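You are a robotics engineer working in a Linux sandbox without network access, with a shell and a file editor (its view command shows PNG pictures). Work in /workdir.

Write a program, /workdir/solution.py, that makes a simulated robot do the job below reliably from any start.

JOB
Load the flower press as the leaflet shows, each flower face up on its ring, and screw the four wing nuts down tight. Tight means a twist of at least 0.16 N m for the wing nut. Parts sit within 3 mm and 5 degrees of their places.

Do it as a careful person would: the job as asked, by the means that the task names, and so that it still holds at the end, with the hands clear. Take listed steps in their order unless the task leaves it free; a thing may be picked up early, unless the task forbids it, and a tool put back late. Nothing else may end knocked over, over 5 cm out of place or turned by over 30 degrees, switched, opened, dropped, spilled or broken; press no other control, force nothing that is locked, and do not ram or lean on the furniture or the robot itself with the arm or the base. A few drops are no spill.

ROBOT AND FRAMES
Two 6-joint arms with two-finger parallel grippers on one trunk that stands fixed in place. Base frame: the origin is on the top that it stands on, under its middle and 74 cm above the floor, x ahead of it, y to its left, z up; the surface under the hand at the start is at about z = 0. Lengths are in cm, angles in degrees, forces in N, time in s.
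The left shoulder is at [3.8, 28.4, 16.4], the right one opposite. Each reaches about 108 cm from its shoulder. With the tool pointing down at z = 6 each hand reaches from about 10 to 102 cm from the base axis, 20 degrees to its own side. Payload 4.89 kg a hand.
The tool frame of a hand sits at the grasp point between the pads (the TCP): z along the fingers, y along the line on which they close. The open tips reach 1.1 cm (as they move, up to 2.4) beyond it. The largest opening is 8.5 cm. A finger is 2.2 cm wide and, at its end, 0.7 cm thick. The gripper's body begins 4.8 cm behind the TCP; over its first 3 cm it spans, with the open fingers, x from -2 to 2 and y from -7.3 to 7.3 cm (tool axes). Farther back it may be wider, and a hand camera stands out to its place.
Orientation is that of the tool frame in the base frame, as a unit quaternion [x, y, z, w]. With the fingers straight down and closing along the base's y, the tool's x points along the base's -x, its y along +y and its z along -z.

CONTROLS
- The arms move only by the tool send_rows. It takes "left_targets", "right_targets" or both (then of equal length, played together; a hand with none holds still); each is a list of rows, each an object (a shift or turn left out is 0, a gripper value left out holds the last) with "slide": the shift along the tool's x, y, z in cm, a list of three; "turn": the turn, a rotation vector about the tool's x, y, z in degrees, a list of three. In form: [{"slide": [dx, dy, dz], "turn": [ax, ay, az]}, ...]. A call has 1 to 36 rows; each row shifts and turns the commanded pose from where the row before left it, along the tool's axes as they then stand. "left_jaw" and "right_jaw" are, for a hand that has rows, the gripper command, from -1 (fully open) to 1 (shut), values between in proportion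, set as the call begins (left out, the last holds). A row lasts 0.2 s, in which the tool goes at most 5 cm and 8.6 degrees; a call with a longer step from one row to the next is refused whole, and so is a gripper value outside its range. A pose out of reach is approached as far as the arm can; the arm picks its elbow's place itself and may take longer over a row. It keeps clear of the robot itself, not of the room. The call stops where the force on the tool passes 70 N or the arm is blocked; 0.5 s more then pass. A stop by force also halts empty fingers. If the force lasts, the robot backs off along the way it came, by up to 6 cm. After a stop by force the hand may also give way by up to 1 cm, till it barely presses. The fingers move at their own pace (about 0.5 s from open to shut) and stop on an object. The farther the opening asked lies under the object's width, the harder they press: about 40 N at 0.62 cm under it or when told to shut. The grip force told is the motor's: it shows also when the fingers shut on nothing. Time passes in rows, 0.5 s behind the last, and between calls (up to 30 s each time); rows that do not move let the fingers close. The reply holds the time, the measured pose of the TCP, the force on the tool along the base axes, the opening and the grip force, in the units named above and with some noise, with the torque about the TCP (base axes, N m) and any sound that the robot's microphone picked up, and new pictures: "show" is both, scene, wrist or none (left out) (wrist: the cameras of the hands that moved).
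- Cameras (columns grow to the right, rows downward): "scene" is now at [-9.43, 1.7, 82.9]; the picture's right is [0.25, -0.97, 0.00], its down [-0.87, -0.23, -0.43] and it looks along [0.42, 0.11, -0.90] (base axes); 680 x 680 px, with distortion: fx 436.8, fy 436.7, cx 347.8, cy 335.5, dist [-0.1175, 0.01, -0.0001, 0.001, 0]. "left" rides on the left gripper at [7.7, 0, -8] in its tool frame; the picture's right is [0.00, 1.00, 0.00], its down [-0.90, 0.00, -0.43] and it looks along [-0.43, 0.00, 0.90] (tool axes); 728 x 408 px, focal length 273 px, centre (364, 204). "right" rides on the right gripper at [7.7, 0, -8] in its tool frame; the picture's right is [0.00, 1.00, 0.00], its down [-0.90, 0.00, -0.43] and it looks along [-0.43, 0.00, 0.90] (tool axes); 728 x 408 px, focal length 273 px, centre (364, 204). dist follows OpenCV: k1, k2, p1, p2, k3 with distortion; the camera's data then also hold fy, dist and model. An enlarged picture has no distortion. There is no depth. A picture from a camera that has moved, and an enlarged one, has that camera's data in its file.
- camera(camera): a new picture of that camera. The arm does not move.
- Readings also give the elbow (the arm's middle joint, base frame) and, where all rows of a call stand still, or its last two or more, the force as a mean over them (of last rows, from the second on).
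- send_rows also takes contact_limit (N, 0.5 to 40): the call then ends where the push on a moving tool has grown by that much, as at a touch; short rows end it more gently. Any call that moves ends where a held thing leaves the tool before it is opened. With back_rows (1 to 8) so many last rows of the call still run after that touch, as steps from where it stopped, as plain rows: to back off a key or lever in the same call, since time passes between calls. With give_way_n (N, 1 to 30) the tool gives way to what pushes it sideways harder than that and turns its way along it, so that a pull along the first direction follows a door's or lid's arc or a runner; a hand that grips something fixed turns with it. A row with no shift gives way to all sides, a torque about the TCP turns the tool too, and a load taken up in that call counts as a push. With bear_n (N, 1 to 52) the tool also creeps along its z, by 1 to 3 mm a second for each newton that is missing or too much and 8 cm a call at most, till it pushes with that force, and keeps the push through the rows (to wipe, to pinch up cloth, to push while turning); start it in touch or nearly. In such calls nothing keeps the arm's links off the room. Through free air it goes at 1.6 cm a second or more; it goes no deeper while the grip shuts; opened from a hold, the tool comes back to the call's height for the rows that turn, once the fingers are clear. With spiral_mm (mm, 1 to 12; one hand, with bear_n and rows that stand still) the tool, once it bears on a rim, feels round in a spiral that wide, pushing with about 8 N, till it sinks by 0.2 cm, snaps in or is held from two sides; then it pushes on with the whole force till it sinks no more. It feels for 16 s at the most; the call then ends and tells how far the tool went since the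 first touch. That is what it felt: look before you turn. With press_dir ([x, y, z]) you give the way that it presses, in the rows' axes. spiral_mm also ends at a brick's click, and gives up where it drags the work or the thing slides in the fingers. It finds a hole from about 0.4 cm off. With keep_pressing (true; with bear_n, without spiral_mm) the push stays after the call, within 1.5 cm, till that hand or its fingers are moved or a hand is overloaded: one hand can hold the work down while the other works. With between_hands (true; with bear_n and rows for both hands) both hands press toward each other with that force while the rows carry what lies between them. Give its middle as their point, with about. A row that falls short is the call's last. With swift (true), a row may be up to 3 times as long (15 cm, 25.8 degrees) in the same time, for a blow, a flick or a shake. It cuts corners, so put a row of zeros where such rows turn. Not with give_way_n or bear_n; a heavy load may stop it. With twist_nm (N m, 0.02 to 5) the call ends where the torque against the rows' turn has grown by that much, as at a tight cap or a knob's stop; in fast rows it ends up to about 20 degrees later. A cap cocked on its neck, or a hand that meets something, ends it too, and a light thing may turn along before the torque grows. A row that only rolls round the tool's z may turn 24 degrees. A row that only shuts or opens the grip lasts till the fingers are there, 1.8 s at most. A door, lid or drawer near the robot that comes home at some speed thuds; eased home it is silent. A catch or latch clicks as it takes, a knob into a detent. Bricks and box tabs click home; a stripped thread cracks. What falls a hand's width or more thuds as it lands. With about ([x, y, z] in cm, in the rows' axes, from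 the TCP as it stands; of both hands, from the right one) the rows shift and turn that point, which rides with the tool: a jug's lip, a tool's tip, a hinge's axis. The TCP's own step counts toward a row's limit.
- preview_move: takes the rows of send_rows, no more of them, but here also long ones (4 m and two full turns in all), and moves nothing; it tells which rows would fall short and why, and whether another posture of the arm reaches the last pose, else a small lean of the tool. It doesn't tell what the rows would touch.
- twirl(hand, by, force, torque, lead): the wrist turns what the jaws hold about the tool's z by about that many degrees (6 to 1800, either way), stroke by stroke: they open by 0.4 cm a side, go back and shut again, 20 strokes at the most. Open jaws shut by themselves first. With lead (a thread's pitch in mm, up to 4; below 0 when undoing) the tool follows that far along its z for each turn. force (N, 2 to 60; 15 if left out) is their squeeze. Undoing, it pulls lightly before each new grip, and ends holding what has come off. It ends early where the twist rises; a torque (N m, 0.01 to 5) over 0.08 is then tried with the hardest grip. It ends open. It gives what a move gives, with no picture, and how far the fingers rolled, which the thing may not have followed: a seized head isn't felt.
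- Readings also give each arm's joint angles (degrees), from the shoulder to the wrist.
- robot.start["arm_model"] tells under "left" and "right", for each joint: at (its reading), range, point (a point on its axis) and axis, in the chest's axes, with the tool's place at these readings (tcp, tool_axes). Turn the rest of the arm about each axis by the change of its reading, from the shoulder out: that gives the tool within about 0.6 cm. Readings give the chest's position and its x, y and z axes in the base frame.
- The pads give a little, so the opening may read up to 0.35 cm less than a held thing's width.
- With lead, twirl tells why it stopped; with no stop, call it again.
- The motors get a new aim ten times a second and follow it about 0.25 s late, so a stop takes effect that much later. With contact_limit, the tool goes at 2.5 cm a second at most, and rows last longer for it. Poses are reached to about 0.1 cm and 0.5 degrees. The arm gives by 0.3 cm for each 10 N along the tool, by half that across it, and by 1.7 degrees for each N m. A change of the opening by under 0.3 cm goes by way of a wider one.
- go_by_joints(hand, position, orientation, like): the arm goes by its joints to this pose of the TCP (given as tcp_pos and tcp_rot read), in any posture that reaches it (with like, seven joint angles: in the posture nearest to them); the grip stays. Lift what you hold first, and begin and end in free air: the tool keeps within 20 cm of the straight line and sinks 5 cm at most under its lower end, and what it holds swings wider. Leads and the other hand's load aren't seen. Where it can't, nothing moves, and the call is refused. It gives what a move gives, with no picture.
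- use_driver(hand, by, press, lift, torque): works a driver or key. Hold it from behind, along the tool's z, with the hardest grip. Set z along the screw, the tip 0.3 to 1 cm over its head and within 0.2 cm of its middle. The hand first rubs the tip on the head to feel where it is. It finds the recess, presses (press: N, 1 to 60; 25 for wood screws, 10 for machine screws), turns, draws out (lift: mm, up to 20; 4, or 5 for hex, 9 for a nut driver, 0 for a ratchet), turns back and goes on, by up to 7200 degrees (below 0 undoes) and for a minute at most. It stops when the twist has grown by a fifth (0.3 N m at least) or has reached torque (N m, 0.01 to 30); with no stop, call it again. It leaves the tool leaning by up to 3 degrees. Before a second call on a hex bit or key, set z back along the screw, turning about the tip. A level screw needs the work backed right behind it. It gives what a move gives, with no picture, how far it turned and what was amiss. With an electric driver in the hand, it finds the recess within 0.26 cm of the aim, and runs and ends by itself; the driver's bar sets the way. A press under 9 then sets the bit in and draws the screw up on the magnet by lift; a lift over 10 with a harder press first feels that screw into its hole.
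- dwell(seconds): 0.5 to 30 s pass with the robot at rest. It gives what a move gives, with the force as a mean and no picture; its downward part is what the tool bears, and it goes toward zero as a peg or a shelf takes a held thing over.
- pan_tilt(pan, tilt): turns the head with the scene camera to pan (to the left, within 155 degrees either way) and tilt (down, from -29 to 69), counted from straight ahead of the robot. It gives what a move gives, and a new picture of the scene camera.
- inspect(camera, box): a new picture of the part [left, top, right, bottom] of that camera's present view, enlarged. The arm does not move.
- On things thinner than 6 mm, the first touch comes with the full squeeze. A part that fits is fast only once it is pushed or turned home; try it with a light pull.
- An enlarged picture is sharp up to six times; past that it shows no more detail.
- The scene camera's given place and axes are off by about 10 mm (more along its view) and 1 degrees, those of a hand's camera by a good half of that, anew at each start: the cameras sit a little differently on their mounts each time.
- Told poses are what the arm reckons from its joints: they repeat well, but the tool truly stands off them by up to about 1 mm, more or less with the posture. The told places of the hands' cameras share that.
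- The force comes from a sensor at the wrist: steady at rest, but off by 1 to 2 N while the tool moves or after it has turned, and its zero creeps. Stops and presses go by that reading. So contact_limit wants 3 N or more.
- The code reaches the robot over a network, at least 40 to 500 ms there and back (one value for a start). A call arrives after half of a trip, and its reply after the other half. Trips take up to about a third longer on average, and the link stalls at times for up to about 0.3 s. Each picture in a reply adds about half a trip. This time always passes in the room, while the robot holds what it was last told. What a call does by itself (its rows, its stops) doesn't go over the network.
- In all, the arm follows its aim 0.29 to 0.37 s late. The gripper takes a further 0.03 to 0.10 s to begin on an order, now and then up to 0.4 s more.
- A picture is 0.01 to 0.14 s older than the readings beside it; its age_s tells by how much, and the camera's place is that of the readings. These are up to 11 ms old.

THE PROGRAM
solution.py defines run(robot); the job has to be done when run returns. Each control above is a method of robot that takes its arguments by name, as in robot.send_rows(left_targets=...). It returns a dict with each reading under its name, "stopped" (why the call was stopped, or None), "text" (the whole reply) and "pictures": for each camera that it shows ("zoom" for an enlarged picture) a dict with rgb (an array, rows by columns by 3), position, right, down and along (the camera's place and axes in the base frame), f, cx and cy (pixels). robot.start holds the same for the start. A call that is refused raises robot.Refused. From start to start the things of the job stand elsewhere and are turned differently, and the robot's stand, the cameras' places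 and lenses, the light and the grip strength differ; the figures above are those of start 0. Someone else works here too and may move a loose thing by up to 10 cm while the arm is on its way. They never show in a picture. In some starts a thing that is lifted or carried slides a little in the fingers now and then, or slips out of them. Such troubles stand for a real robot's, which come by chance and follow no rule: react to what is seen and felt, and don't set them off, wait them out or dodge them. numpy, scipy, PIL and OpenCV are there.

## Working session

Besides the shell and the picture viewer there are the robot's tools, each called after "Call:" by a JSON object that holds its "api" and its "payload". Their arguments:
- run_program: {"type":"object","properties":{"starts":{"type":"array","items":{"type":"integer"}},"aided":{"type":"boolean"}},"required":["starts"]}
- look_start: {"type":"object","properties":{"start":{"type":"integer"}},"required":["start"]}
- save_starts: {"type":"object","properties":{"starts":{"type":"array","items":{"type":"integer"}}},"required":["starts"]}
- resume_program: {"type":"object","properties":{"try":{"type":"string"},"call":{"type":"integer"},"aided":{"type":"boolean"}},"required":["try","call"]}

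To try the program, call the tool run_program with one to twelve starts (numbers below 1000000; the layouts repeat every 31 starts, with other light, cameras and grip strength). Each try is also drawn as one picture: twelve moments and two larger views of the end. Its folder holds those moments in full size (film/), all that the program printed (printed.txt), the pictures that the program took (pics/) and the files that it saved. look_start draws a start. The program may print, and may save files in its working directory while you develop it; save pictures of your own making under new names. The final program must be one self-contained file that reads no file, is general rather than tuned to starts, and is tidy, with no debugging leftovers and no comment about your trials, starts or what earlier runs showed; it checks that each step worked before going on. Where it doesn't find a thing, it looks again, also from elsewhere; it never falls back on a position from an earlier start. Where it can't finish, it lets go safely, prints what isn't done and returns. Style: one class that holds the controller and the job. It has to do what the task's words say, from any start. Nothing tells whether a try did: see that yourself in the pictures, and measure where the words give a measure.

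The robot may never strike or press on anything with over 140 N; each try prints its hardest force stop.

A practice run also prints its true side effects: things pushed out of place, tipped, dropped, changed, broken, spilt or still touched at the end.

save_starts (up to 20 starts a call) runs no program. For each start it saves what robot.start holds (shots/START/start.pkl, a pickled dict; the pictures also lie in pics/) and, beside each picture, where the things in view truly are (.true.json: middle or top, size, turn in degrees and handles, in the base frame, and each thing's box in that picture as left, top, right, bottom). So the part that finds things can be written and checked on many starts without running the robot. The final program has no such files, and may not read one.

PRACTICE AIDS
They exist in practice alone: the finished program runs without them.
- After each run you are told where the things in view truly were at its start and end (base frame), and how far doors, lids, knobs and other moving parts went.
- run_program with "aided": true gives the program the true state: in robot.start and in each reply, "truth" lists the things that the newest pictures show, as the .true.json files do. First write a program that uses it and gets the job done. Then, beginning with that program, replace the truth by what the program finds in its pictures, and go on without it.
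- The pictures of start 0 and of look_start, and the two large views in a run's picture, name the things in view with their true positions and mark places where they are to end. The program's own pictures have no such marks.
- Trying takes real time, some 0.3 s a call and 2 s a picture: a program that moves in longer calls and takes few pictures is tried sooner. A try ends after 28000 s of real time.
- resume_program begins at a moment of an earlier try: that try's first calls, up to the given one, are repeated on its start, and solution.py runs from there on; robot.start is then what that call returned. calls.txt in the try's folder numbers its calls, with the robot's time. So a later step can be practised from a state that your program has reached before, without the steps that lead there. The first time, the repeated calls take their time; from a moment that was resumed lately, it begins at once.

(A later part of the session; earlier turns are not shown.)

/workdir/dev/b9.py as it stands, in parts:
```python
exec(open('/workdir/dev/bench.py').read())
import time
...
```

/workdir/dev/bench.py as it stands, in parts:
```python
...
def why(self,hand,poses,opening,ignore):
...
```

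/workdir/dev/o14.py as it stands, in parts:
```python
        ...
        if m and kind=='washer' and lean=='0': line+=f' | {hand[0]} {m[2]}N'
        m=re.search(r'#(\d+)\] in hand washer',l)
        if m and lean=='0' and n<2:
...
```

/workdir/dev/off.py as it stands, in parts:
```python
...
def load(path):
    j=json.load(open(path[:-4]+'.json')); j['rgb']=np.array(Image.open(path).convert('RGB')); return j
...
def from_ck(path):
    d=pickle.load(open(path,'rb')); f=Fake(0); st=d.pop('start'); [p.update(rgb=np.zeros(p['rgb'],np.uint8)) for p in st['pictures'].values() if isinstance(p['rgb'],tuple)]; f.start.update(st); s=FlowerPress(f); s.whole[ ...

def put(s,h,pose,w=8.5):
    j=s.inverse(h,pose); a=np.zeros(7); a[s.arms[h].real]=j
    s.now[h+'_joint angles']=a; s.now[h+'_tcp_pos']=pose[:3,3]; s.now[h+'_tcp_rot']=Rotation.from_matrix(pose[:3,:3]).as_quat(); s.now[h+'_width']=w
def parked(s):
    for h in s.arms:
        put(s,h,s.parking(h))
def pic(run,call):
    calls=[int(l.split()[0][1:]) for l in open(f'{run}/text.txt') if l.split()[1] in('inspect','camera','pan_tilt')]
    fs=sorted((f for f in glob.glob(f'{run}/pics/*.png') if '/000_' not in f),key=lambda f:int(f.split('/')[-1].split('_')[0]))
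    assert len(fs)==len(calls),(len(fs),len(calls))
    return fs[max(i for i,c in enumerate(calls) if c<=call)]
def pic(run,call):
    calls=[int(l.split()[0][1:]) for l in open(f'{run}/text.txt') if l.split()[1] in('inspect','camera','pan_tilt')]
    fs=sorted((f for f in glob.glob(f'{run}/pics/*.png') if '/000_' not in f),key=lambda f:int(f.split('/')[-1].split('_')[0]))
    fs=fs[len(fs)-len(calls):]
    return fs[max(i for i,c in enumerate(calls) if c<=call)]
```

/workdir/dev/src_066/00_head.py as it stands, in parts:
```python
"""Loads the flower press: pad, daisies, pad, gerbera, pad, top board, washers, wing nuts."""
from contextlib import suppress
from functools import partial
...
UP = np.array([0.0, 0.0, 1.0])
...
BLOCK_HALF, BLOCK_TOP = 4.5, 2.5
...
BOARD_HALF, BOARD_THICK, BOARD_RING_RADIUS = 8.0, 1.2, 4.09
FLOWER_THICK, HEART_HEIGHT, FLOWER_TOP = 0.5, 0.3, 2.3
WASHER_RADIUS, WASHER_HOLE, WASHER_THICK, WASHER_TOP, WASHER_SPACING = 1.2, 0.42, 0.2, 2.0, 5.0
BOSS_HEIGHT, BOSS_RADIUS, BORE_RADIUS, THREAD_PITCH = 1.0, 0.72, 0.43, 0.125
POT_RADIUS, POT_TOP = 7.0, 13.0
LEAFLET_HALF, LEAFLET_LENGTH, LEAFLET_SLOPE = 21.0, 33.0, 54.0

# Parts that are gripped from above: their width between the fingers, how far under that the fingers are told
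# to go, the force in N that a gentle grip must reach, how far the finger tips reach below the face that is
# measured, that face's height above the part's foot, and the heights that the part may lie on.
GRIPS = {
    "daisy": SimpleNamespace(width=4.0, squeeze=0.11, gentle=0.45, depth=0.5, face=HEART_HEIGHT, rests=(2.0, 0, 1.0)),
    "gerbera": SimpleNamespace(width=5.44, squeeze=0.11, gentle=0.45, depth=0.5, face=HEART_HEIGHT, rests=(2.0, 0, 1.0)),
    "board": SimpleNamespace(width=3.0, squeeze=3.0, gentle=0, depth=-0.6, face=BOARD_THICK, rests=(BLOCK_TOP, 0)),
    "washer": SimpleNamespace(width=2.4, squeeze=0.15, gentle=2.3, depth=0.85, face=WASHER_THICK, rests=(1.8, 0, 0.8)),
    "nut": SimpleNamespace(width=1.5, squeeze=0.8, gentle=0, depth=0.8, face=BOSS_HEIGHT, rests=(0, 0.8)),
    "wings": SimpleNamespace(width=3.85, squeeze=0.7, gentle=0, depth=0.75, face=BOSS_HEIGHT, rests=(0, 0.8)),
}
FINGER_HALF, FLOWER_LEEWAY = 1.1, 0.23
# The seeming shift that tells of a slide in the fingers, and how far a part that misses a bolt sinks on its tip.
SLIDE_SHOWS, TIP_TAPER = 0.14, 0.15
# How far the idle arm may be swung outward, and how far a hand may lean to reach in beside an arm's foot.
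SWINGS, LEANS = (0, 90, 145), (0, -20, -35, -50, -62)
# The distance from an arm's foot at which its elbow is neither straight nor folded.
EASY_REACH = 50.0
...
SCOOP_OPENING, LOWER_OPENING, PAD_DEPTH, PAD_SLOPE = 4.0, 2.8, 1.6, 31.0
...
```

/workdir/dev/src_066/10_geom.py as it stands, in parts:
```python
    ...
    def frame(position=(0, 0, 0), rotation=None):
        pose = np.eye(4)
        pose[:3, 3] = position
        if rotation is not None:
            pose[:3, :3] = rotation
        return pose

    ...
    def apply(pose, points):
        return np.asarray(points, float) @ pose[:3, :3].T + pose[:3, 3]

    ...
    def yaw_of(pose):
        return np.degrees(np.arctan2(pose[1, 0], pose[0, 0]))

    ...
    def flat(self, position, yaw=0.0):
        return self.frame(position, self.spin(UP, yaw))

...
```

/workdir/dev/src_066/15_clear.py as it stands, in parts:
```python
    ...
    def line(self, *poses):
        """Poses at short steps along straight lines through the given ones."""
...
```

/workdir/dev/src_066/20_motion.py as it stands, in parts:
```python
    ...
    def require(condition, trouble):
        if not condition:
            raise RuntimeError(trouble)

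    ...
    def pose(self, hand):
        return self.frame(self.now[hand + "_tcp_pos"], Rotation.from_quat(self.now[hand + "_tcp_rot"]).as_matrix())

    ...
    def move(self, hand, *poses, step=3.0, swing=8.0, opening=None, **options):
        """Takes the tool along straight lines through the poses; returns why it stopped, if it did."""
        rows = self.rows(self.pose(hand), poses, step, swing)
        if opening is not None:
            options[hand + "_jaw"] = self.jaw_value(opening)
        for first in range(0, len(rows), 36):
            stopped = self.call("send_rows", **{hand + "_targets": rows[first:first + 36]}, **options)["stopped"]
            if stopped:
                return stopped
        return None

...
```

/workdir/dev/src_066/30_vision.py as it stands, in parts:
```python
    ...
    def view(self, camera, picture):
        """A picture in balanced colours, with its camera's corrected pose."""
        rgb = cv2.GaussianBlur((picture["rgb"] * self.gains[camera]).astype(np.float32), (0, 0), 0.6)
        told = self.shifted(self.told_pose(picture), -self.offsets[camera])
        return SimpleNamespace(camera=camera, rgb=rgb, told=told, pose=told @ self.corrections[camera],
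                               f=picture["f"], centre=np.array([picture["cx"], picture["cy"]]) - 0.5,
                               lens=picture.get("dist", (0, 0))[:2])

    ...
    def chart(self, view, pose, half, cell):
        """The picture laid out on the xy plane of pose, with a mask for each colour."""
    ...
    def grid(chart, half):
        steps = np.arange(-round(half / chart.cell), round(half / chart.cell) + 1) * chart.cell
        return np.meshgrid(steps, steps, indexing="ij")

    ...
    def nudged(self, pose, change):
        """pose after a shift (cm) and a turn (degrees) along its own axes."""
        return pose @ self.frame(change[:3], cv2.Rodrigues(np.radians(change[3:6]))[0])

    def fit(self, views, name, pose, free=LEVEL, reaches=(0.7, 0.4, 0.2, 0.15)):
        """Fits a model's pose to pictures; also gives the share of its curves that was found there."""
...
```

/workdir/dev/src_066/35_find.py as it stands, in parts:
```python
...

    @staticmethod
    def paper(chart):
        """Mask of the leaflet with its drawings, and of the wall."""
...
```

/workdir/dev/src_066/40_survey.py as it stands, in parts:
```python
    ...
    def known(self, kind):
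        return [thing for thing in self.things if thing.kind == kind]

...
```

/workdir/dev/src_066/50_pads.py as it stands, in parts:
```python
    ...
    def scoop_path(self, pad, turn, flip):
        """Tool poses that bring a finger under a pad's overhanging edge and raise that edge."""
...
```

View /tmp/m.png

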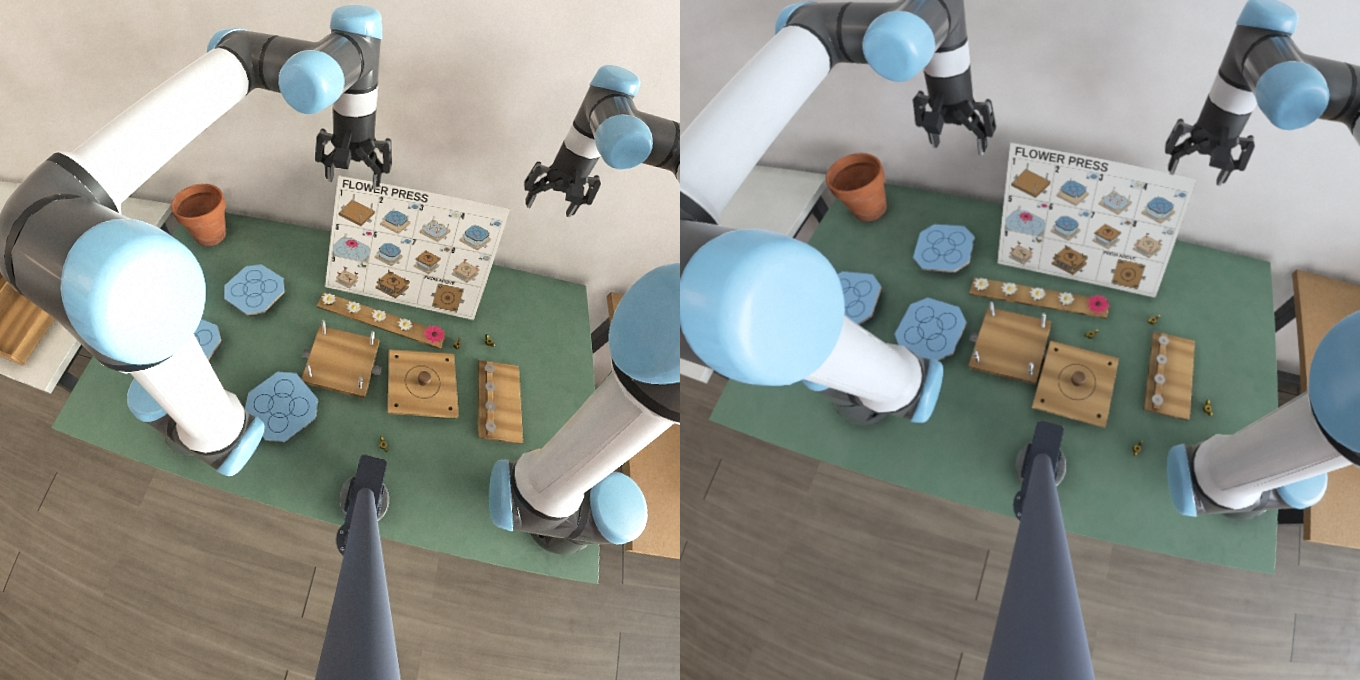

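```bash
cd /workdir; cat > dev/o20.py <<'P'
exec(open('dev/bench.py').read())
import glob,time
s=from_ck(glob.glob('runs/066_start20/ck_s5*')[0]); parked(s); s.in_reach=lambda h,p:True
s.travel=lambda h,g,o=None: put(s,h,g)
pad=s.known('pad')[0]
s.swing=145
for z in (1.8,4.2):
  s.stack.pose=s.flat((*s.stack.pose[:2,3],z))
  for d in [*range(70,260,10),145,235]:
    row=[]
    for hand in s.arms:
        for flip in (1,-1):
            path=s.scoop_path(pad.pose,d-s.yaw_of(pad.pose),flip)
            steps=s.line(*path[:3],*path[-2:])
            row.append(why(s,hand,steps,SCOOP_OPENING,(pad,)))
    print(z,d,row)
P
python3 dev/o20.py; python3 - <<'P'
import json,numpy as np
def things(n):
    T={}
    for c in ['scene','left','right']:
        for t in json.load(open(f'/workdir/shots/{n}/pics/000_{c}.true.json'))['things']: T[(t['name'],tuple(t['centre']))]=t
    return list(T.values())
print({t['name'] for n in range(26) for t in things(n)})
for n in range(26): print(n,[(*t['centre'][:2],t['yaw']) for t in things(n) if t['name'] in('blotter pad','press top board')])
P
```

```text
1.8 70 [(-0.0, 'mast@2/9'), (-0.0, 'mast@2/9'), (-2.8, 'mast@6/9'), (-2.8, 'mast@6/9')]
1.8 80 [(0.3, 'table/5@2/9'), (0.3, 'table/8@2/9'), (0.3, 'mast@6/9'), (0.3, 'mast@6/9')]
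1.8 90 [(0.3, 'table/5@2/9'), (0.2, 'bolts/1@2/9'), (0.3, 'table/5@2/9'), (0.2, 'bolts/1@2/9')]
1.8 100 [(0.3, 'table/5@2/9'), (0.3, 'table/8@2/9'), (0.3, 'table/5@2/9'), (0.3, 'table/8@2/9')]
1.8 110 [(0.3, 'table/5@2/9'), (0.3, 'table/8@2/9'), (0.3, 'table/5@2/9'), (0.3, 'table/8@2/9')]
1.8 120 [(-0.7, 'bolts/3@1/9'), (-0.7, 'bolts/6@1/9'), (-0.7, 'bolts/3@1/9'), (-0.7, 'bolts/6@1/9')]
1.8 130 [(0.2, 'stack/5@2/9'), (0.2, 'stack/8@2/9'), (0.2, 'stack/5@2/9'), (-99, 'ik@0')]
1.8 140 [(-1.0, 'stack/5@2/9'), (-1.0, 'stack/8@2/9'), (-1.0, 'stack/5@2/9'), (-99, 'ik@0')]
1.8 150 [(-1.5, 'stack/5@2/9'), (-1.5, 'stack/8@2/9'), (-1.5, 'stack/5@2/9'), (-1.5, 'stack/8@2/9')]
1.8 160 [(-1.5, 'bolts/4@4/9'), (-1.5, 'bolts/7@4/9'), (-1.5, 'bolts/4@4/9'), (-1.5, 'bolts/7@4/9')]
1.8 170 [(-0.8, 'stack/5@2/9'), (-0.8, 'stack/8@2/9'), (-0.8, 'stack/5@2/9'), (-0.8, 'stack/8@2/9')]
1.8 180 [(0.3, 'table/5@2/9'), (0.3, 'table/8@2/9'), (0.3, 'table/5@2/9'), (0.3, 'table/8@2/9')]
1.8 190 [(0.3, 'table/5@2/9'), (0.3, 'table/8@2/9'), (0.3, 'table/5@2/9'), (0.3, 'table/8@2/9')]
1.8 200 [(0.3, 'table/5@2/9'), (0.3, 'table/8@2/9'), (0.3, 'table/5@2/9'), (0.3, 'table/8@2/9')]
1.8 210 [(-0.4, 'tool-self@8/9'), (-0.4, 'tool-self@8/9'), (0.3, 'table/5@2/9'), (0.3, 'table/8@2/9')]
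1.8 220 [(-2.7, 'tool-self@8/9'), (-2.7, 'tool-self@8/9'), (-99, 'ik@7'), (-99, 'ik@7')]
1.8 230 [(-5.0, 'tool-self@8/9'), (-5.0, 'tool-self@8/9'), (-99, 'ik@0'), (-99, 'ik@0')]
1.8 240 [(-99, 'ik@3'), (-99, 'ik@3'), (-99, 'ik@0'), (-99, 'ik@0')]
1.8 250 [(-99, 'ik@2'), (-99, 'ik@2'), (-99, 'ik@0'), (-99, 'ik@0')]
1.8 145 [(-1.5, 'stack/5@2/8'), (-1.5, 'stack/8@2/8'), (-1.5, 'stack/5@2/8'), (-1.5, 'stack/8@2/8')]
1.8 235 [(-6.5, 'tool-self@6/9'), (-6.5, 'tool-self@6/9'), (-99, 'ik@0'), (-99, 'ik@0')]
4.2 70 [(-0.0, 'mast@2/9'), (-0.0, 'mast@2/9'), (-2.8, 'mast@6/9'), (-2.8, 'mast@6/9')]
4.2 80 [(0.3, 'table/5@2/9'), (0.3, 'table/8@2/9'), (0.3, 'mast@6/9'), (0.3, 'mast@6/9')]
4.2 90 [(0.3, 'table/5@2/9'), (0.2, 'bolts/1@2/9'), (0.3, 'table/5@2/9'), (0.2, 'bolts/1@2/9')]
4.2 100 [(0.3, 'table/5@2/9'), (0.3, 'table/8@2/9'), (0.3, 'table/5@2/9'), (0.3, 'table/8@2/9')]
4.2 110 [(-0.1, 'stack/3@2/9'), (-0.1, 'stack/6@2/9'), (-0.1, 'stack/3@2/9'), (-0.1, 'stack/6@2/9')]
4.2 120 [(-1.3, 'stack/3@2/9'), (-1.3, 'stack/6@2/9'), (-1.3, 'stack/3@2/9'), (-1.3, 'stack/6@2/9')]
4.2 130 [(-2.1, 'stack/4@2/9'), (-2.1, 'stack/7@2/9'), (-2.1, 'stack/4@2/9'), (-99, 'ik@0')]
4.2 140 [(-2.1, 'stack/4@2/9'), (-2.1, 'stack/7@2/9'), (-2.1, 'stack/4@2/9'), (-99, 'ik@0')]
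4.2 150 [(-2.1, 'stack/4@2/9'), (-2.1, 'stack/7@2/9'), (-2.1, 'stack/4@2/9'), (-2.1, 'stack/7@2/9')]
4.2 160 [(-2.4, 'stack/5@2/9'), (-2.4, 'stack/8@2/9'), (-2.4, 'stack/5@2/9'), (-2.4, 'stack/8@2/9')]
4.2 170 [(-1.8, 'stack/4@2/9'), (-1.8, 'stack/7@2/9'), (-1.8, 'stack/4@2/9'), (-1.8, 'stack/7@2/9')]
4.2 180 [(0.2, 'stack/3@2/9'), (0.2, 'stack/6@2/9'), (0.2, 'stack/3@2/9'), (0.2, 'stack/6@2/9')]
4.2 190 [(0.3, 'table/5@2/9'), (0.3, 'table/8@2/9'), (0.3, 'table/5@2/9'), (0.3, 'table/8@2/9')]
4.2 200 [(0.3, 'table/5@2/9'), (0.3, 'table/8@2/9'), (0.3, 'table/5@2/9'), (0.3, 'table/8@2/9')]
4.2 210 [(-0.4, 'tool-self@8/9'), (-0.4, 'tool-self@8/9'), (0.3, 'table/5@2/9'), (0.3, 'table/8@2/9')]
4.2 220 [(-2.7, 'tool-self@8/9'), (-2.7, 'tool-self@8/9'), (-99, 'ik@7'), (-99, 'ik@7')]
4.2 230 [(-5.0, 'tool-self@8/9'), (-5.0, 'tool-self@8/9'), (-99, 'ik@0'), (-99, 'ik@0')]
4.2 240 [(-99, 'ik@3'), (-99, 'ik@3'), (-99, 'ik@0'), (-99, 'ik@0')]
4.2 250 [(-99, 'ik@2'), (-99, 'ik@2'), (-99, 'ik@0'), (-99, 'ik@0')]
4.2 145 [(-2.1, 'stack/4@2/8'), (-2.1, 'stack/7@2/8'), (-2.1, 'stack/4@2/8'), (-2.1, 'stack/7@2/8')]
4.2 235 [(-6.5, 'tool-self@6/9'), (-6.5, 'tool-self@6/9'), (-99, 'ik@0'), (-99, 'ik@0')]
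{'peg board', 'press top board', 'daisy head', 'wing nut', 'leaflet', 'washer', 'blotter pad', 'gerbera head'}
0 [(25.0, 32.4, -75.0), (25.8, 52.3, -108.0), (48.2, 42.5, -101.0), (24.1, -7.6, -68.0)]
1 [(21.0, 21.7, -108.0), (27.1, 46.5, -72.0), (49.8, 29.8, -77.0), (17.8, -13.2, -108.0)]
2 [(23.9, 30.7, -123.0), (30.0, 55.9, -102.0), (49.0, 36.5, -99.0), (23.7, -8.0, -72.0)]
3 [(19.7, 20.2, -107.0), (23.6, 46.1, -57.0), (46.6, 33.3, -107.0), (32.7, -14.3, -87.0)]
4 [(20.8, 29.6, -108.0), (24.5, 50.8, -127.0), (48.3, 40.2, -107.0), (31.5, -4.3, -82.0)]
5 [(15.4, 21.7, -102.0), (25.7, 46.0, -118.0), (53.2, 28.7, -83.0), (32.2, -13.5, -101.0)]
6 [(17.1, 21.0, -98.0), (22.1, 45.5, -96.0), (43.6, 34.2, -63.0), (21.7, -15.2, -86.0)]
7 [(26.7, 30.3, -96.0), (24.9, 52.6, -90.0), (51.8, 39.8, -58.0), (22.7, -6.9, -89.0)]
8 [(20.5, 26.3, -78.0), (26.1, 55.8, -89.0), (51.5, 39.2, -57.0), (20.0, -5.1, -78.0)]
9 [(22.6, 27.9, -83.0), (21.5, 50.7, -73.0), (44.1, 36.6, -58.0), (20.6, -11.6, -72.0)]
10 [(23.9, 25.0, -91.0), (28.3, 43.6, -105.0), (49.8, 28.7, -89.0), (21.7, -19.2, -88.0)]
11 [(24.1, -1.5, -59.0), (15.8, 19.8, -102.0), (46.9, 8.6, -61.0), (30.4, -35.5, -94.0)]
12 [(18.8, 18.3, -69.0), (29.5, 43.1, -88.0), (48.3, 29.8, -82.0), (31.9, -17.5, -97.0)]
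13 [(16.0, 20.0, -78.0), (38.1, 50.7, -90.0), (50.6, 33.1, -83.0), (29.9, -11.7, -87.0)]
14 [(18.5, 26.2, -77.0), (21.2, 50.7, -81.0), (52.2, 37.6, -74.0), (31.9, -6.4, -79.0)]
15 [(26.1, 32.2, -97.0), (20.3, 54.5, -87.0), (49.2, 39.7, -112.0), (23.2, -5.3, -62.0)]
16 [(27.3, 30.8, -87.0), (25.2, 56.2, -79.0), (49.0, 42.3, -101.0), (31.1, -5.7, -93.0)]
17 [(25.6, 30.6, -58.0), (26.3, 52.6, -101.0), (51.0, 39.2, -81.0), (22.6, -6.7, -89.0)]
18 [(23.2, 28.0, -67.0), (23.8, 56.0, -79.0), (43.7, 42.0, -92.0), (20.5, -1.0, -71.0)]
19 [(21.3, 29.0, -90.0), (36.1, 56.3, -90.0), (48.8, 39.3, -93.0), (30.4, -6.1, -80.0)]
20 [(14.9, 23.0, -125.0), (24.2, 51.7, -98.0), (44.6, 41.6, -112.0), (28.7, -7.3, -79.0)]
21 [(25.5, 31.3, -75.0), (33.5, 55.0, -94.0), (53.3, 38.2, -80.0), (28.8, -4.7, -98.0)]
22 [(23.1, 29.0, -102.0), (24.4, 53.5, -89.0), (53.5, 39.0, -73.0), (21.9, -4.0, -124.0)]
23 [(23.9, 32.1, -95.0), (26.8, 55.4, -83.0), (47.5, 37.2, -81.0), (19.2, -3.7, -92.0)]
24 [(22.7, 32.6, -106.0), (23.3, 53.3, -82.0), (51.4, 40.5, -66.0), (19.5, -1.3, -55.0)]
25 [(23.6, 32.3, -72.0), (20.2, 53.9, -101.0), (50.4, 40.2, -68.0), (18.2, -4.7, -64.0)]
```

```bash
cd /workdir; grep -E "^#(64[5-9]|65[0-3]) " runs/066_start23/text.txt | cut -c1-420; grep -h "preview" runs/066_start*/log.txt | cut -c1-150 | awk '{print $3,$4,$5,$6,$7,$8,$9,$10,$11,$12,$13,$14,$15,$16,$17,$18,$19,$20,$21}' | sort | uniq -c | sort -rn | head -30; sed -n '/def read_arm/,$p' src/10_geom.py
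```

```text
#645 inspect {'camera': 'right', 'box': [251, 210, 456, 325]} 3.55 times; it has an f, cx and cy of its own
#646 preview_move {'right_targets': 15} r=None j=None w=None F=None right hand would fall short: row 12, 13, 14, 15 (row 12: the arm would meet the other arm; short by 2.2 cm and 5.0 degrees; no clear posture reaches the last pose from here; it does with the tool turned by [13.0, 8.0, 0.0] degrees about the base axes)
#647 preview_move {'right_targets': 22} r=None j=None w=None F=None right hand would fall short: row 22 (row 22: the arm would meet the other arm; short by 6.1 cm and 0.0 degrees; no clear posture reaches the last pose from here; it does with the tool turned by [13.0, 8.0, 0.0] degrees about the base axes)
#648 preview_move {'right_targets': 15} r=None j=None w=None F=None right hand would fall short: row 14, 15 (row 14: the arm would meet the other arm; short by 0.8 cm and 0.0 degrees; no clear posture reaches the last pose from here; it does with the tool turned by [6.0, 29.0, 0.0] degrees about the base axes)
#649 preview_move {'right_targets': 12} r=None j=None w=None F=None right hand would fall short: row 12 (row 12: the arm would meet the other arm; short by 6.4 cm and 0.0 degrees; no clear posture reaches the last pose from here; it does with the tool turned by [13.0, 8.0, 0.0] degrees about the base axes)
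#650 preview_move {'right_targets': 35} r=None j=None w=None F=None right hand would fall short: row 34, 35 (row 34: the arm would meet the other arm; short by 1.8 cm and 0.0 degrees; no clear posture reaches the last pose from here; it does with the tool turned by [25.0, 16.0, 0.0] degrees about the base axes)
#651 preview_move {'right_targets': 27} r=None j=None w=None F=None right hand would fall short: row 22, 23, 24, 25, 26, 27 (row 22: the arm would meet the other arm; short by 1.5 cm and 8.0 degrees; no clear posture reaches the last pose from here; it does with the tool turned by [15.0, -3.0, 0.0] degrees about the base axes)
#652 preview_move {'right_targets': 21} r=None j=None w=None F=None right hand would fall short: row 15, 16, 17, 18, 19, 20, 21 (row 15: the arm would meet the other arm; short by 0.4 cm and 1.0 degrees; no clear posture reaches the last pose from here; it does with the tool turned by [3.0, 15.0, 0.0] degrees about the base axes)
#653 preview_move {'right_targets': 15} r=None j=None w=None F=None right hand would fall short: row 15 (row 15: the arm would meet the other arm; short by 6.7 cm and 0.0 degrees; no clear posture reaches the last pose from here; it does with the tool turned by [6.0, 29.0, 0.0] degrees about the base axes)
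      1 preview right [19.3 19.29 13.29] row 34, 35 (row 34: the arm would meet the other arm; short by
      1 preview right [19.3 19.29 13.29] row 22, 23, 24, 25, 26, 27 (row 22: the arm would meet the
      1 preview right [19.3 19.29 13.29] row 22 (row 22: the arm would meet the other arm; short by 6.1
      1 preview right [19.3 19.29 13.29] row 15, 16, 17, 18, 19, 20, 21 (row 15: the arm would meet
      1 preview right [19.3 19.29 13.29] row 15 (row 15: the arm would meet the other arm; short by 6.7
      1 preview right [19.3 19.29 13.29] row 14, 15 (row 14: the arm would meet the other arm; short by
      1 preview right [19.3 19.29 13.29] row 12, 13, 14, 15 (row 12: the arm would meet the other arm;
      1 preview right [19.3 19.29 13.29] row 12 (row 12: the arm would meet the other arm; short by 6.4
      1 preview left [ 20.6 -27.74 2.59] row 16, 17 (row 16: the arm would meet the other arm; short
    def read_arm(self, hand):
        model = self.robot.start["arm_model"][hand]
        real = [i for i, axis in enumerate(model["axis"]) if any(axis)]
        chest = self.frame(self.now["chest position"], np.array(self.now["chest axes"]).T)
        axes = np.array(model["axis"])[real] @ chest[:3, :3].T
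        axes /= np.linalg.norm(axes, axis=1, keepdims=True)
        points = self.apply(chest, np.array(model["point"])[real])
        tool_axes = Rotation.from_matrix(np.array(model["tool_axes"]).T).as_matrix()
        tool = chest @ self.frame(model["tcp"], tool_axes)
        wrist = points[5] + axes[5] * (axes[5] @ (points[4] - points[5]))
        elbow_cap = points[2] + axes[1] * (axes[1] @ (points[1] - points[2]))
        outward = (points[4] - points[3]) / np.linalg.norm(points[4] - points[3])
        onward = (wrist - points[4]) / np.linalg.norm(wrist - points[4])
        links = [(0, points[0], points[1] + 0.1 * (points[1] - points[0]), 6.5),
                 (1, points[1], elbow_cap, 6.0), (2, points[2], points[3], 4.5),
                 (3, points[3] - 4 * outward, points[4], 4.2), (4, points[4] - 4 * onward, wrist, 4.2),
                 (5, wrist - 4 * tool[:3, 2], tool[:3, 3] - 11.5 * tool[:3, 2], 4.0)]
        return SimpleNamespace(real=real, at=np.array(model["at"])[real], axes=axes, points=points, tool=tool,
                               limits=np.array(model["range"])[real], wrist=wrist, links=links)

    def joints(self, hand):
        return np.array(self.now[hand + "_joint angles"], float)[self.arms[hand].real]

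    def winding(self, hand, joints=None):
        """The angle of the wrist's last joint, counted the way that the tool turns about its own z."""
        arm = self.arms[hand]
        return (self.joints(hand) if joints is None else joints)[5] * np.sign(arm.axes[5] @ arm.tool[:3, 2])

    def link_moves(self, hand, joints):
        arm, move, moves = self.arms[hand], np.eye(4), []
        for axis, point, turn in zip(arm.axes, arm.points, joints - arm.at):
            rotation = self.spin(axis, turn)
            move = move @ self.frame(point - rotation @ point, rotation)
            moves.append(move)
        return moves

    def forward(self, hand, joints):
        return self.link_moves(hand, joints)[-1] @ self.arms[hand].tool

    def inverse(self, hand, pose):
        """Joint angles for a tool pose in the elbow-up posture, or None where there are none."""
        arm = self.arms[hand]
        foot, normal = arm.points[0], arm.axes[1]
        move = pose @ np.linalg.inv(arm.tool)
        wrist = self.apply(move, arm.wrist) - foot
        offset, radius = (arm.wrist - foot) @ normal, np.hypot(*wrist[:2])
        if radius < abs(offset) + 2.5:
            return None
        pan = self.angle_about(UP, normal, wrist) + np.degrees(np.arccos(offset / radius))
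        rotation = self.spin(UP, -pan) @ move[:3, :3]
        roll_axis = rotation @ arm.axes[5]
        if abs(roll_axis @ normal) > 0.96:
            return None
        pitch = self.angle_about(normal, np.cross(normal, arm.axes[5]), np.cross(normal, roll_axis))
        pitched = self.spin(normal, pitch)
        swing = self.angle_about(pitched @ arm.axes[4], pitched @ arm.axes[5], roll_axis)
        swung = pitched @ self.spin(arm.axes[4], swing)
        roll = self.angle_about(roll_axis, swung @ arm.tool[:3, 0], rotation @ arm.tool[:3, 0])
        end = foot + self.spin(UP, -pan) @ wrist + pitched @ (arm.points[3] - arm.wrist)
        upper, fore, span = (v - normal * (v @ normal) for v in (
            arm.points[2] - arm.points[1], arm.points[3] - arm.points[2], end - arm.points[1]))
        cosine = (span @ span - upper @ upper - fore @ fore) / (2 * np.linalg.norm(upper) * np.linalg.norm(fore))
        if abs(cosine) > 0.97:
            return None
        bent = self.angle_about(normal, upper, fore)
        bend = np.sign(bent) * np.degrees(np.arccos(cosine)) - bent
        lift = self.angle_about(normal, upper + self.spin(normal, bend) @ fore, span)
        turns = np.array([pan * arm.axes[0][2], lift, bend * np.sign(arm.axes[2] @ normal),
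                          (pitch - lift - bend) * np.sign(arm.axes[3] @ normal), swing, roll])
        middle = arm.limits.mean(axis=1)
        joints = middle + self.wrap(arm.at + turns - middle)
        inside = (joints > arm.limits[:, 0] + 4) & (joints < arm.limits[:, 1] - 4)
        return joints if inside.all() else None
```

```bash
cd /workdir; grep -E "^#(76[6-9]|77[0-3]) " runs/066_start17/text.txt | sed -E 's/j=\[[^]]*\]//; s/left_mean force: [^|]*\|//; s/right joints allow[^]]*\]//; s/right_targets/t/; s/send_rows//' | cut -c1-200;  for s in 16 17 19 21 24 25; do echo == $s; grep -E "in hand washer|threaded washer|pushing|gripped.* w 2\.[234]" runs/066_start$s/log.txt | cut -d' ' -f3- | sed -E 's/F \[.*\] w/w/' | cut -c1-90 | paste -sd'|' | sed 's/in hand washer//g; s/  */ /g; s/gripped/\n/g'; done
```

```text
#766  {'t': 1} r=[36.69, 19.27, 9.81]  w=2.25 F=[1.6, 0.0, 0.0] 
#767  {'t': 1} r=[36.69, 19.26, 9.81]  w=2.25 F=[0.9, 0.0, 0.9] 
#768  {'t': 1} r=[36.7, 19.25, 9.81]  w=2.28 F=[1.4, -0.5, 0.6] 
#769  {'t': 1, 'right_jaw': -0.12941176470588234} r=[36.7, 19.25, 9.8]  w=4.83 F=[-3.0, -1.8, 0.2]  right_mean force: [-2.5, -1.41, 0.76] | 
#770  {'t': 1, 'right_jaw': 0.5058823529411764} r=[36.71, 19.24, 9.8]  w=2.13 F=[-3.2, -1.2, 0.7]  right_mean force: [-2.65, -1.64, 0.77] |  | stopped in row 1 (right hand): the held thing left the to
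#771  {'t': 1, 'right_jaw': 0.5058823529411764} r=[36.71, 19.25, 9.81]  w=2.13 F=[-2.8, -1.8, 0.6]  right_mean force: [-3.02, -1.59, 0.62] | 
#772  {'t': 1} r=[36.71, 19.25, 9.8]  w=2.13 F=[-3.0, -2.0, 0.8] 
#773  {'t': 1} r=[36.71, 19.26, 9.79]  w=2.37 F=[-2.6, -1.3, 0.4] 
== 16

 right [37.93, -19.99, 3.45] w 2.35 5.3 | 0.944 [ 0.07 0.06 -0. 1.65 -0.99 -0. ]| 0.931 [ 0.01 0.02 -0. -0.04 -0.01 -0. ]|threaded washer 0.802|
 right [32.82, -20.12, 3.51] w 2.35 3.1 | 0.958 [-0.02 0.1 -0. 0.76 -0.43 -0. ]| 0.903 [ 0.04 -0.03 0. -0.04 -0.26 0. ]|threaded washer 0.721|
 right [27.84, -20.3, 3.53] w 2.41 3.4 | 0.972 [ 0.01 0.04 -0. 1.35 -0.15 -0. ]| 0.931 [ 0.04 -0. 0. 0.26 -0.27 -0. ]|threaded washer 0.902|
 right [22.86, -20.5, 3.55] w 2.35 4.1 | 0.972 [-0.01 -0.02 -0. 0.91 -0.41 0. ]| 0.667 [-0.02 -0.02 0. 0.28 -0.55 -0.01]|threaded washer 0.87
== 17

 right [35.2, -25.47, 3.43] w 2.37 2.3 | 0.889 [-0.01 0.03 0. -0.36 0.57 0. ]| 1.0 [ 0.06 0.05 0. 0.09 -0.32 -0. ]|threaded washer 0.694|
 right [40.2, -25.34, 3.48] w 2.4 2.8 | 0.972 [ 0.03 0.06 0. -0.02 0.07 0. ]| 0.889 [ 0.07 0.02 0. -0.05 -0.55 -0. ]|threaded washer 0.795|
 right [30.24, -25.48, 3.47] w 2.37 2.7 | 0.972 [ 0.01 0.13 0. -0.52 -0.11 0. ]| 0.986 [ 0.06 0.03 0. 0.28 -0.55 -0. ]|threaded washer 0.829|
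 right [25.12, -25.55, 3.51] w 2.4 3.4 | 1.0 [-0.03 0.02 0. -0.09 0.6 -0. ]| 0.764 [ 0.06 0.03 0. -0.01 -1.14 -0. ]|threaded washer 0.645
== 19

 right [35.84, -21.12, 3.54] w 2.4 3.7 | 0.889 [ 0.02 0.13 0. -0.18 0.19 0. ]| 1.0 [ 0. 0.05 0. 0.03 0.37 -0. ]|threaded washer 0.835|
 right [40.82, -20.83, 3.49] w 2.36 2.3 | 1.0 [-0.02 0.01 -0. 0.51 0.33 0. ]| 0.889 [ 0.04 -0.01 0. -0.01 -0.25 0. ]|threaded washer 0.683|
 right [30.84, -21.57, 3.51] w 2.36 2.3 | 1.0 [-0.01 0.04 -0. 0.39 0.25 -0. ]| 0.944 [ 0.02 0.02 -0. 0.06 0.04 -0. ]|threaded washer 0.794|
 right [25.84, -22.02, 3.5] w 2.4 4.0 | 0.972 [ 0.03 -0. 0. -1.26 0.11 -0. ]| 0.75 [ 0.01 0.02 0. -0.02 -0.12 0. ]|threaded washer 0.664
== 21

 right [33.73, -20.0, 3.46] w 2.35 2.3 | 0.958 [ 0.05 -0.03 -0. -0.14 -0.74 -0. ]| 0.972 [-0.02 0. -0. 0.17 0.18 0. ]|threaded washer 0.845|
 right [28.68, -20.11, 3.62] w 2.4 2.9 | 0.944 [ 0.03 -0.03 0. -0.79 0.07 -0. ]| 0.931 [-0.01 0.01 0. -0.65 -0.16 0. ]|threaded washer 0.822|
 right [23.65, -20.19, 3.49] w 2.35 2.9 | 1.0 [ 0.03 0.02 -0. 0.2 -0.62 -0. ]| 1.0 [ 0.02 -0.01 -0. 0.06 -0.26 -0. ]|threaded washer 0.79|
 right [18.67, -20.38, 3.55] w 2.4 3.0 | 1.0 [ 0. 0.01 -0. 0.8 -0.17 0. ]| 0.736 [-0.03 -0.02 0. -0.02 -0.06 0. ]|threaded washer 0.669
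== 24

 right [33.38, -26.92, 3.5] w 2.36 3.3 | 0.875 [ 0.05 0.04 -0. -0.51 -0.67 -0.01]| 1.0 [-0.04 -0. -0. -0.17 0.44 -0. ]|threaded washer 0.801|
 right [38.36, -26.41, 3.44] w 2.36 3.6 | 0.861 [ 0.02 0.01 -0. 0.86 -1.08 0. ]| 0.917 [-0.02 -0.02 -0. -1.54 -0.27 0.01]|threaded washer 0.703|
 right [43.32, -25.86, 3.48] w 2.36 5.0 | 0.931 [ 0.01 0.02 -0. -0.03 -0.56 0. ]| 1.0 [-0.01 0.03 0. -0.13 0.36 0. ]|threaded washer 0.707|
 right [28.35, -27.53, 3.53] w 2.4 4.2 | 0.972 [-0.01 0.01 0. -0.68 -0.32 -0. ]| 0.903 [-0.08 -0.02 0. -0.07 0.83 0. ]|threaded washer 0.814
== 25

 right [34.75, -21.44, 3.53] w 2.39 4.3 | 0.986 [-0.01 0.03 0. 0.03 0.14 0. ]| 0.972 [ 0. -0. 0. -0.06 -0.19 0. ]|threaded washer 0.785|
 right [29.79, -21.11, 3.45] w 2.37 3.1 | 0.972 [-0.04 -0.02 0. -1.17 0.1 -0. ]| 0.889 [-0.01 0.02 0. -0.58 -0.05 -0. ]|threaded washer 0.782|
 right [19.82, -20.23, 3.46] w 2.39 3.0 | 0.903 [-0. 0.06 -0. -1.69 -0.4 0. ]| 0.944 [ 0.01 -0.02 -0. -0.02 0.47 -0. ]|threaded washer 0.714|
 right [24.84, -20.66, 3.51] w 2.39 3.2 | 1.0 [ 0.02 0.05 -0. 1.65 -0.38 -0. ]| 0.764 [ 0.05 -0.01 0. -0.17 -0.37 0. ]|threaded washer 0.699
```

```bash
cd /workdir; cat dev/e74.py dev/res.py; python3 - <<'P'
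exec(open('dev/bench.py').read())
import glob
s=from_ck(glob.glob('runs/066_start19/ck_s8*')[0])
ims=[]
for call,cam in ((552,'right'),(569,'left'),(586,'right')):
    v=s.view(cam,load(pic('runs/066_start19',call)))
    ch=s.chart(v,s.flat((44.15,-31.1,0.72),-170),2.5,0.01)
    im=ch.rgb.clip(0,255).astype(np.uint8).copy()
    for k in range(0,501,50): im[k,:]=(255,0,0) if k==250 else (0,0,0); im[:,k]=(255,0,0) if k==250 else (0,0,0)
    ims.append(im)
Image.fromarray(np.hstack(ims)).save('/tmp/m.png')
P
```

```text
def tilt(s,hand):
    v=s.zoom(hand,(s.pose(hand)@s.held.pose)[:3,3],2.4); tool=v.told@np.linalg.inv(s.mounts[hand])
    p,sh=s.fit([v],'washer',s.flat(s.apply(tool,s.held.pose[:3,3])),[0,1],(0.45,0.3,0.2,0.2))
    q,sh2=s.fit([v],'washer',p,[0,1,2,3,4],(0.3,0.2,0.15,0.1))
    t=np.degrees(np.arcsin((tool[:3,:3].T@q[:3,2])[:2])); c=s.apply(np.linalg.inv(tool),q[:3,3])
    return f'{t[0]:.0f},{t[1]:.1f}/{c[2]:.2f}'+('?' if sh2<0.6 else '')
def run(robot):
    s=FlowerPress(robot); s.overview(); s.calibrate('right'); s.survey('right'); s.press['left']=s.press['right']
    for a,b in combinations(s.known('washer'),2):
        x,y,_=b.pose[:3,3]-a.pose[:3,3]
        if abs(np.hypot(x,y)-5)<0.4: s.rail=np.degrees(np.arctan2(y,x))
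    s.arms0=s.arms
    GRIPS['washer'].depth=0.85
    for k in range(15):
      try:
        GRIPS['washer'].squeeze=(0.14,0.28,0.55)[k%3]
        ws=sorted((w for w in s.known('washer') if w.pose[2,3]>1.5),key=lambda w:-w.pose[0,3])
        plan=[p for p in s.pick_plans(ws[:1],(0,)) if p.hand=='right'][0]; hand='right'
        s.take_up(plan); line=f"sq {GRIPS['washer'].squeeze} {s.now[hand+'_finger_force']}N w {s.width(hand)}: "+tilt(s,hand)
        home=s.pose(hand); held=s.held
        for j in range(2):
            for goal in (s.pointing_down((*s.bolts.pose[:2,3],19),40),s.shifted(home,UP)):
                s.move(hand,s.between(s.shifted(home,6*UP),goal,0.2),goal,step=4.5,swing=8.4)
                line+='  '+tilt(s,hand)
                if s.now[hand+'_finger_force']<0.5: line+=' LOST'; break
            if 'LOST' in line: break
        print(line)
        if 'LOST' in line: s.release(hand,3.2); continue
        s.move(hand,*held.back[:2],step=1); s.move(hand,held.back[2],step=0.3,contact_limit=4)
        s.note('washer',s.flat((*(s.pose(hand)@held.pose)[:2,3],2.0))); s.release(hand,3.2); s.slide(hand,5*UP,step=2)
      except (RuntimeError,IndexError) as e:
        print('ERR',e); s.let_go()
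def run(robot):
    restore(robot,BLOB).work()
```

View /tmp/m.png

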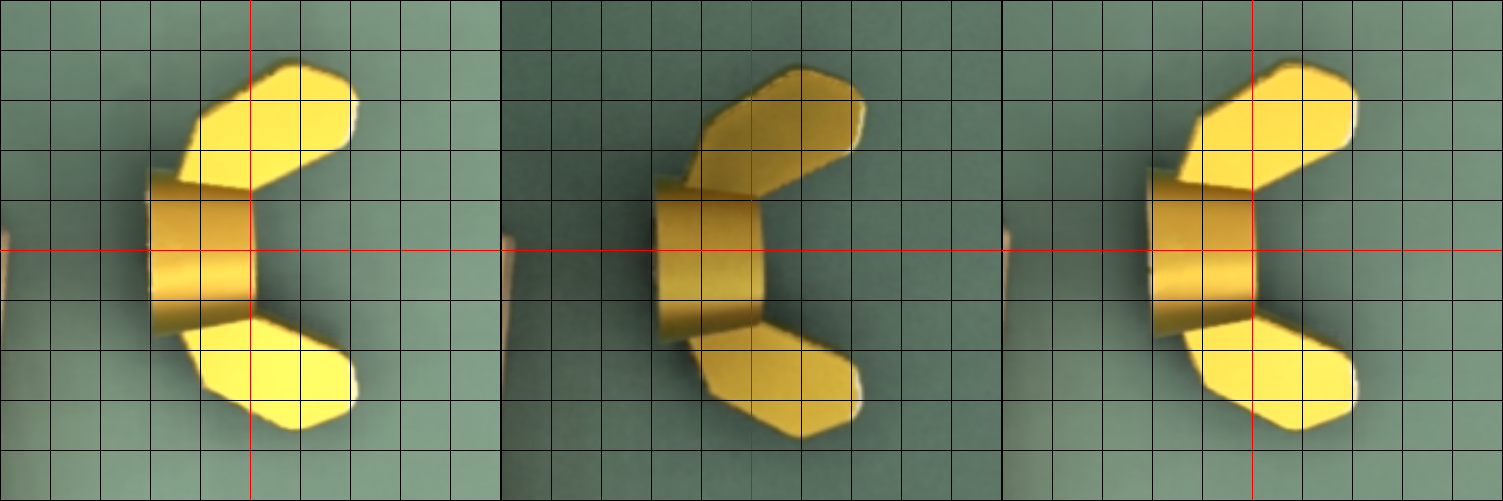

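```bash
cd /workdir; python3 - <<'P'
import re
def sub(f,a,b,n=1):
    t=open('src/'+f).read(); assert t.count(a)>=1,(f,a); assert n==0 or t.count(a)==n,(f,a,t.count(a)); open('src/'+f,'w').write(t.replace(a,b))
# ---- constants
sub('00_head.py','''BOSS_HEIGHT, BOSS_RADIUS, BORE_RADIUS, THREAD_PITCH = 1.0, 0.72, 0.43, 0.125
''','''BOSS_HEIGHT, BOSS_RADIUS, BOSS_FOOT_RADIUS, BORE_RADIUS, THREAD_PITCH = 1.0, 0.72, 0.84, 0.43, 0.125
WING_OUTLINE = ((0.7, -0.7), (1.35, -0.48), (1.87, 0.42), (1.72, 0.9), (1.45, 1.08), (1.05, 0.97), (0.6, 0.03))
WING_THICK = 0.26
''')
t=open('src/00_head.py').read()
a=t.index('# Parts that are gripped from above'); b=t.index('FINGER_HALF, FLOWER_LEEWAY')
t=t[:a]+'''# Parts that are gripped from above: their width between the fingers, how far under that the fingers are told
# to go, the force in N that a gentle grip must reach, how far the finger tips reach below the face that is
# measured, that face's height above the part's foot, how far above that face the fingers bear, and the
# heights that the part may lie on.
Grip = namedtuple("Grip", "width squeeze gentle depth face bearing rests")
GRIPS = {
    "daisy": Grip(4.0, 0.11, 0.45, 0.5, HEART_HEIGHT, 0, (2.0, 0, 1.0)),
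    "gerbera": Grip(5.44, 0.11, 0.45, 0.5, HEART_HEIGHT, 0, (2.0, 0, 1.0)),
    "board": Grip(3.0, 3.0, 0, -0.6, BOARD_THICK, 0, (BLOCK_TOP, 0)),
    "washer": Grip(2.4, 0.15, 2.3, 0.85, WASHER_THICK, 0, (1.8, 0, 0.8)),
    "nut": Grip(1.5, 0.8, 0, 0.8, BOSS_HEIGHT, -0.4, (0, 0.8)),
    "wings": Grip(3.8, 0.65, 0, 0.75, BOSS_HEIGHT, 0.42, (0, 0.8)),
}
'''+t[b:]
t=t.replace('from contextlib import','from collections import namedtuple\nfrom contextlib import')
t=t.replace('''# The distance from an arm's foot''','''# How far a hand may lean either way to stand a nut up, and how far a pad is turned on its block at a time.
RIGHTING_LEANS, PAD_TURN = (-70, 20), 25
# The distance from an arm's foot''')
open('src/00_head.py','w').write(t)

# ---- nut shape
sub('35_find.py','''    @staticmethod
    def table_top(chart):''','''    def brass_outline(self, view, point):
        """Points on the outline of the brass thing at a point, in the camera's frame."""
        chart = self.chart(view, self.frame(point, view.pose[:3, :3]), 3.2, 0.04)
        labels, _ = ndimage.label(ndimage.binary_closing(ndimage.binary_opening(chart.yellow), iterations=2))
        near = labels[(np.hypot(*self.grid(chart, 3.2)) < 1.5) & (labels > 0)]
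        self.require(len(near) > 100, "a nut is not where it was")
        blob = ndimage.binary_fill_holes(labels == np.bincount(near).argmax())
        return self.apply(np.linalg.inv(view.pose), chart.places[blob & ~ndimage.binary_erosion(blob)][::4])

    def fit_nut(self, views, point):
        """A nut's pose, however it lies, from its outline in pictures; and how far the outlines are off, in cm."""
        angles = np.radians(np.arange(0, 360, 10))
        ring = np.c_[np.cos(angles), np.sin(angles), np.zeros(len(angles))]
        wing = np.array([(x, side * WING_THICK / 2, z) for x, z in WING_OUTLINE for side in (-1, 1)])
        parts = [np.vstack([ring * BOSS_RADIUS, ring * BOSS_FOOT_RADIUS - BOSS_HEIGHT * UP]), wing, wing * (-1, 1, 1)]
        outlines = [(np.linalg.inv(view.pose), self.brass_outline(view, point)) for view in views]

        def errors(change, start):
            gaps = []
            for into, outline in outlines:
                corners = [self.apply(into @ self.nudged(start, change), part) for part in parts]
                extents = np.array([((part * outline[0, 2] / part[:, 2:]) @ ring.T).max(axis=0) for part in corners])
                gaps.append((outline @ ring.T - extents[:, None]).max(axis=2).min(axis=0))
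            return np.concatenate(gaps)

        fits = []
        for yaw, tilt in product(range(0, 360, 45), ((0, 0), (0, 40), (45, 0), (95, 0))):
            start = self.nudged(self.flat(point, yaw), (0, 0, 0, *tilt, 0))
            solved = least_squares(errors, np.zeros(6), x_scale=(1, 1, 1, 40, 40, 40), loss="soft_l1", f_scale=0.05,
                                   max_nfev=15, args=(start,))
            fits.append((self.nudged(start, solved.x), np.abs(solved.fun).mean()))
        return min(fits, key=lambda fit: fit[1])

    @staticmethod
    def table_top(chart):''')
P
cat > dev/o21.py <<'P'
exec(open('dev/bench.py').read())
import glob,time,re,sys
def test(n,calls,hand,p):
    s=S.get(n) or S.setdefault(n,from_ck(glob.glob(f'runs/066_start{n}/ck_s8*')[0]))
    views=[s.view(hand,load(pic(f'runs/066_start{n}',c))) for c in calls]
    t=time.time(); pose,e=s.fit_nut(views,np.array(p))
    print(n,calls,p,'->',pose[:3,3],'yaw',round(s.yaw_of(pose)),'tilt',round(np.degrees(np.arccos(pose[2,2]))),pose[2,:2],'err',round(e,3),round(time.time()-t,1),'s')
S={}
test(19,(537,552),'right',(44.3,-30.7,1.0)); test(19,(552,586),'right',(44.3,-30.7,1.0)); test(21,(535,552),'left',(25.04,-28.8,1.0));test(21,(567,582),'left',(25.04,-28.8,1.0))
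for n in (16,17,23,24,25):
    L=open(f'runs/066_start{n}/log.txt').read()
    for m in re.finditer(r'pick nut (\w+).*\n\[\d+s #(\d+)\] sight nut.*\n\[\d+s #(\d+)\] sight nut.*\n.*locate nut \[(.*)\]',L):
        test(n,(int(m[2]),int(m[3])),m[1],tuple(map(float,m[4].split())))
P
python3 dev/o21.py
```

```text
19 (537, 552) (44.3, -30.7, 1.0) -> [ 44.17 -31.08   0.32] yaw 11 tilt 96 [0.07 0.99] err 0.029 0.5 s
19 (552, 586) (44.3, -30.7, 1.0) -> [ 44.17 -31.07   0.42] yaw 10 tilt 94 [0.02 1.  ] err 0.026 0.5 s
21 (535, 552) (25.04, -28.8, 1.0) -> [ 25.07 -28.95  -0.19] yaw -91 tilt 35 [-0.57 -0.03] err 0.058 0.5 s
21 (567, 582) (25.04, -28.8, 1.0) -> [ 25.07 -28.84   0.34] yaw 89 tilt 29 [0.49 0.01] err 0.061 0.6 s
16 (488, 491) (44.99, -22.81, 0.97) -> [ 44.96 -22.79   0.85] yaw -72 tilt 2 [-0.03 -0.02] err 0.039 0.5 s
16 (521, 524) (47.49, -33.49, 1.03) -> [ 47.48 -33.54   1.11] yaw 71 tilt 1 [-0.02 -0.01] err 0.047 0.5 s
16 (556, 559) (10.38, -23.36, 0.91) -> [ 10.42 -23.38   0.73] yaw -26 tilt 3 [ 0.   -0.06] err 0.042 0.5 s
16 (591, 594) (16.2, -29.06, 1.04) -> [ 16.18 -29.05   0.98] yaw 58 tilt 1 [0.02 0.  ] err 0.042 0.5 s
16 (613, 616) (31.11, -5.72, 3.55) -> [31.09 -5.74  3.56] yaw -141 tilt 4 [-0.07  0.03] err 0.04 0.5 s
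17 (486, 489) (47.38, -11.72, 0.99) -> [ 47.41 -11.61   0.77] yaw -105 tilt 7 [ 0.12 -0.02] err 0.061 0.5 s
17 (519, 522) (20.64, -18.91, 1.01) -> [ 20.62 -18.9    0.85] yaw -53 tilt 5 [-0.09  0.02] err 0.049 0.5 s
17 (552, 555) (55.0, -28.82, 0.98) -> [ 54.92 -28.85   1.12] yaw -143 tilt 1 [-0.   -0.02] err 0.062 0.5 s
17 (585, 588) (53.78, -23.28, 1.03) -> [ 53.77 -23.25   0.85] yaw -89 tilt 2 [-0.02 -0.03] err 0.057 0.5 s
23 (513, 516) (40.53, -19.41, 0.91) -> [ 40.61 -19.48   0.66] yaw 132 tilt 2 [-0.04  0.02] err 0.042 0.5 s
23 (543, 546) (25.91, -8.97, 0.97) -> [25.95 -8.97  0.78] yaw 128 tilt 9 [-0.15  0.02] err 0.044 0.5 s
23 (578, 581) (8.5, -19.4, 1.01) -> [  8.54 -19.4    0.88] yaw 163 tilt 3 [-0.05  0.  ] err 0.05 0.5 s
23 (613, 616) (21.04, -34.29, 0.9) -> [ 20.89 -34.39   0.35] yaw 13 tilt 3 [-0.   -0.05] err 0.036 0.5 s
23 (635, 638) (19.27, -3.56, 3.44) -> [18.76 -3.74  3.89] yaw 20 tilt 31 [ 0.52 -0.01] err 0.09 0.5 s
24 (527, 530) (42.59, -15.47, 0.98) -> [ 42.61 -15.51   0.97] yaw 82 tilt 2 [-0.03 -0.  ] err 0.049 0.5 s
24 (558, 561) (4.65, -13.25, 0.98) -> [  4.7  -13.29   0.88] yaw -1 tilt 3 [-0.04  0.04] err 0.058 0.5 s
24 (594, 597) (8.83, -20.82, 0.99) -> [  8.87 -20.86   0.9 ] yaw 117 tilt 2 [-0.03 -0.02] err 0.035 0.5 s
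24 (625, 628) (20.42, -27.84, 0.93) -> [ 20.48 -27.89   1.08] yaw 140 tilt 0 [ 0.01 -0.  ] err 0.051 0.5 s
25 (480, 483) (42.73, -24.45, 0.99) -> [ 42.73 -24.41   0.89] yaw -131 tilt 1 [-0.02  0.  ] err 0.045 0.5 s
25 (510, 513) (40.18, -36.99, 0.96) -> [ 40.13 -36.99   1.08] yaw -38 tilt 1 [-0.   -0.03] err 0.055 0.5 s
25 (544, 547) (9.68, -21.41, 0.96) -> [  9.72 -21.38   0.96] yaw 160 tilt 4 [-0.    0.07] err 0.07 0.5 s
25 (577, 580) (23.2, -24.58, 1.71) -> [ 23.18 -24.55   1.63] yaw -168 tilt 10 [-0.1   0.15] err 0.062 0.5 s
```

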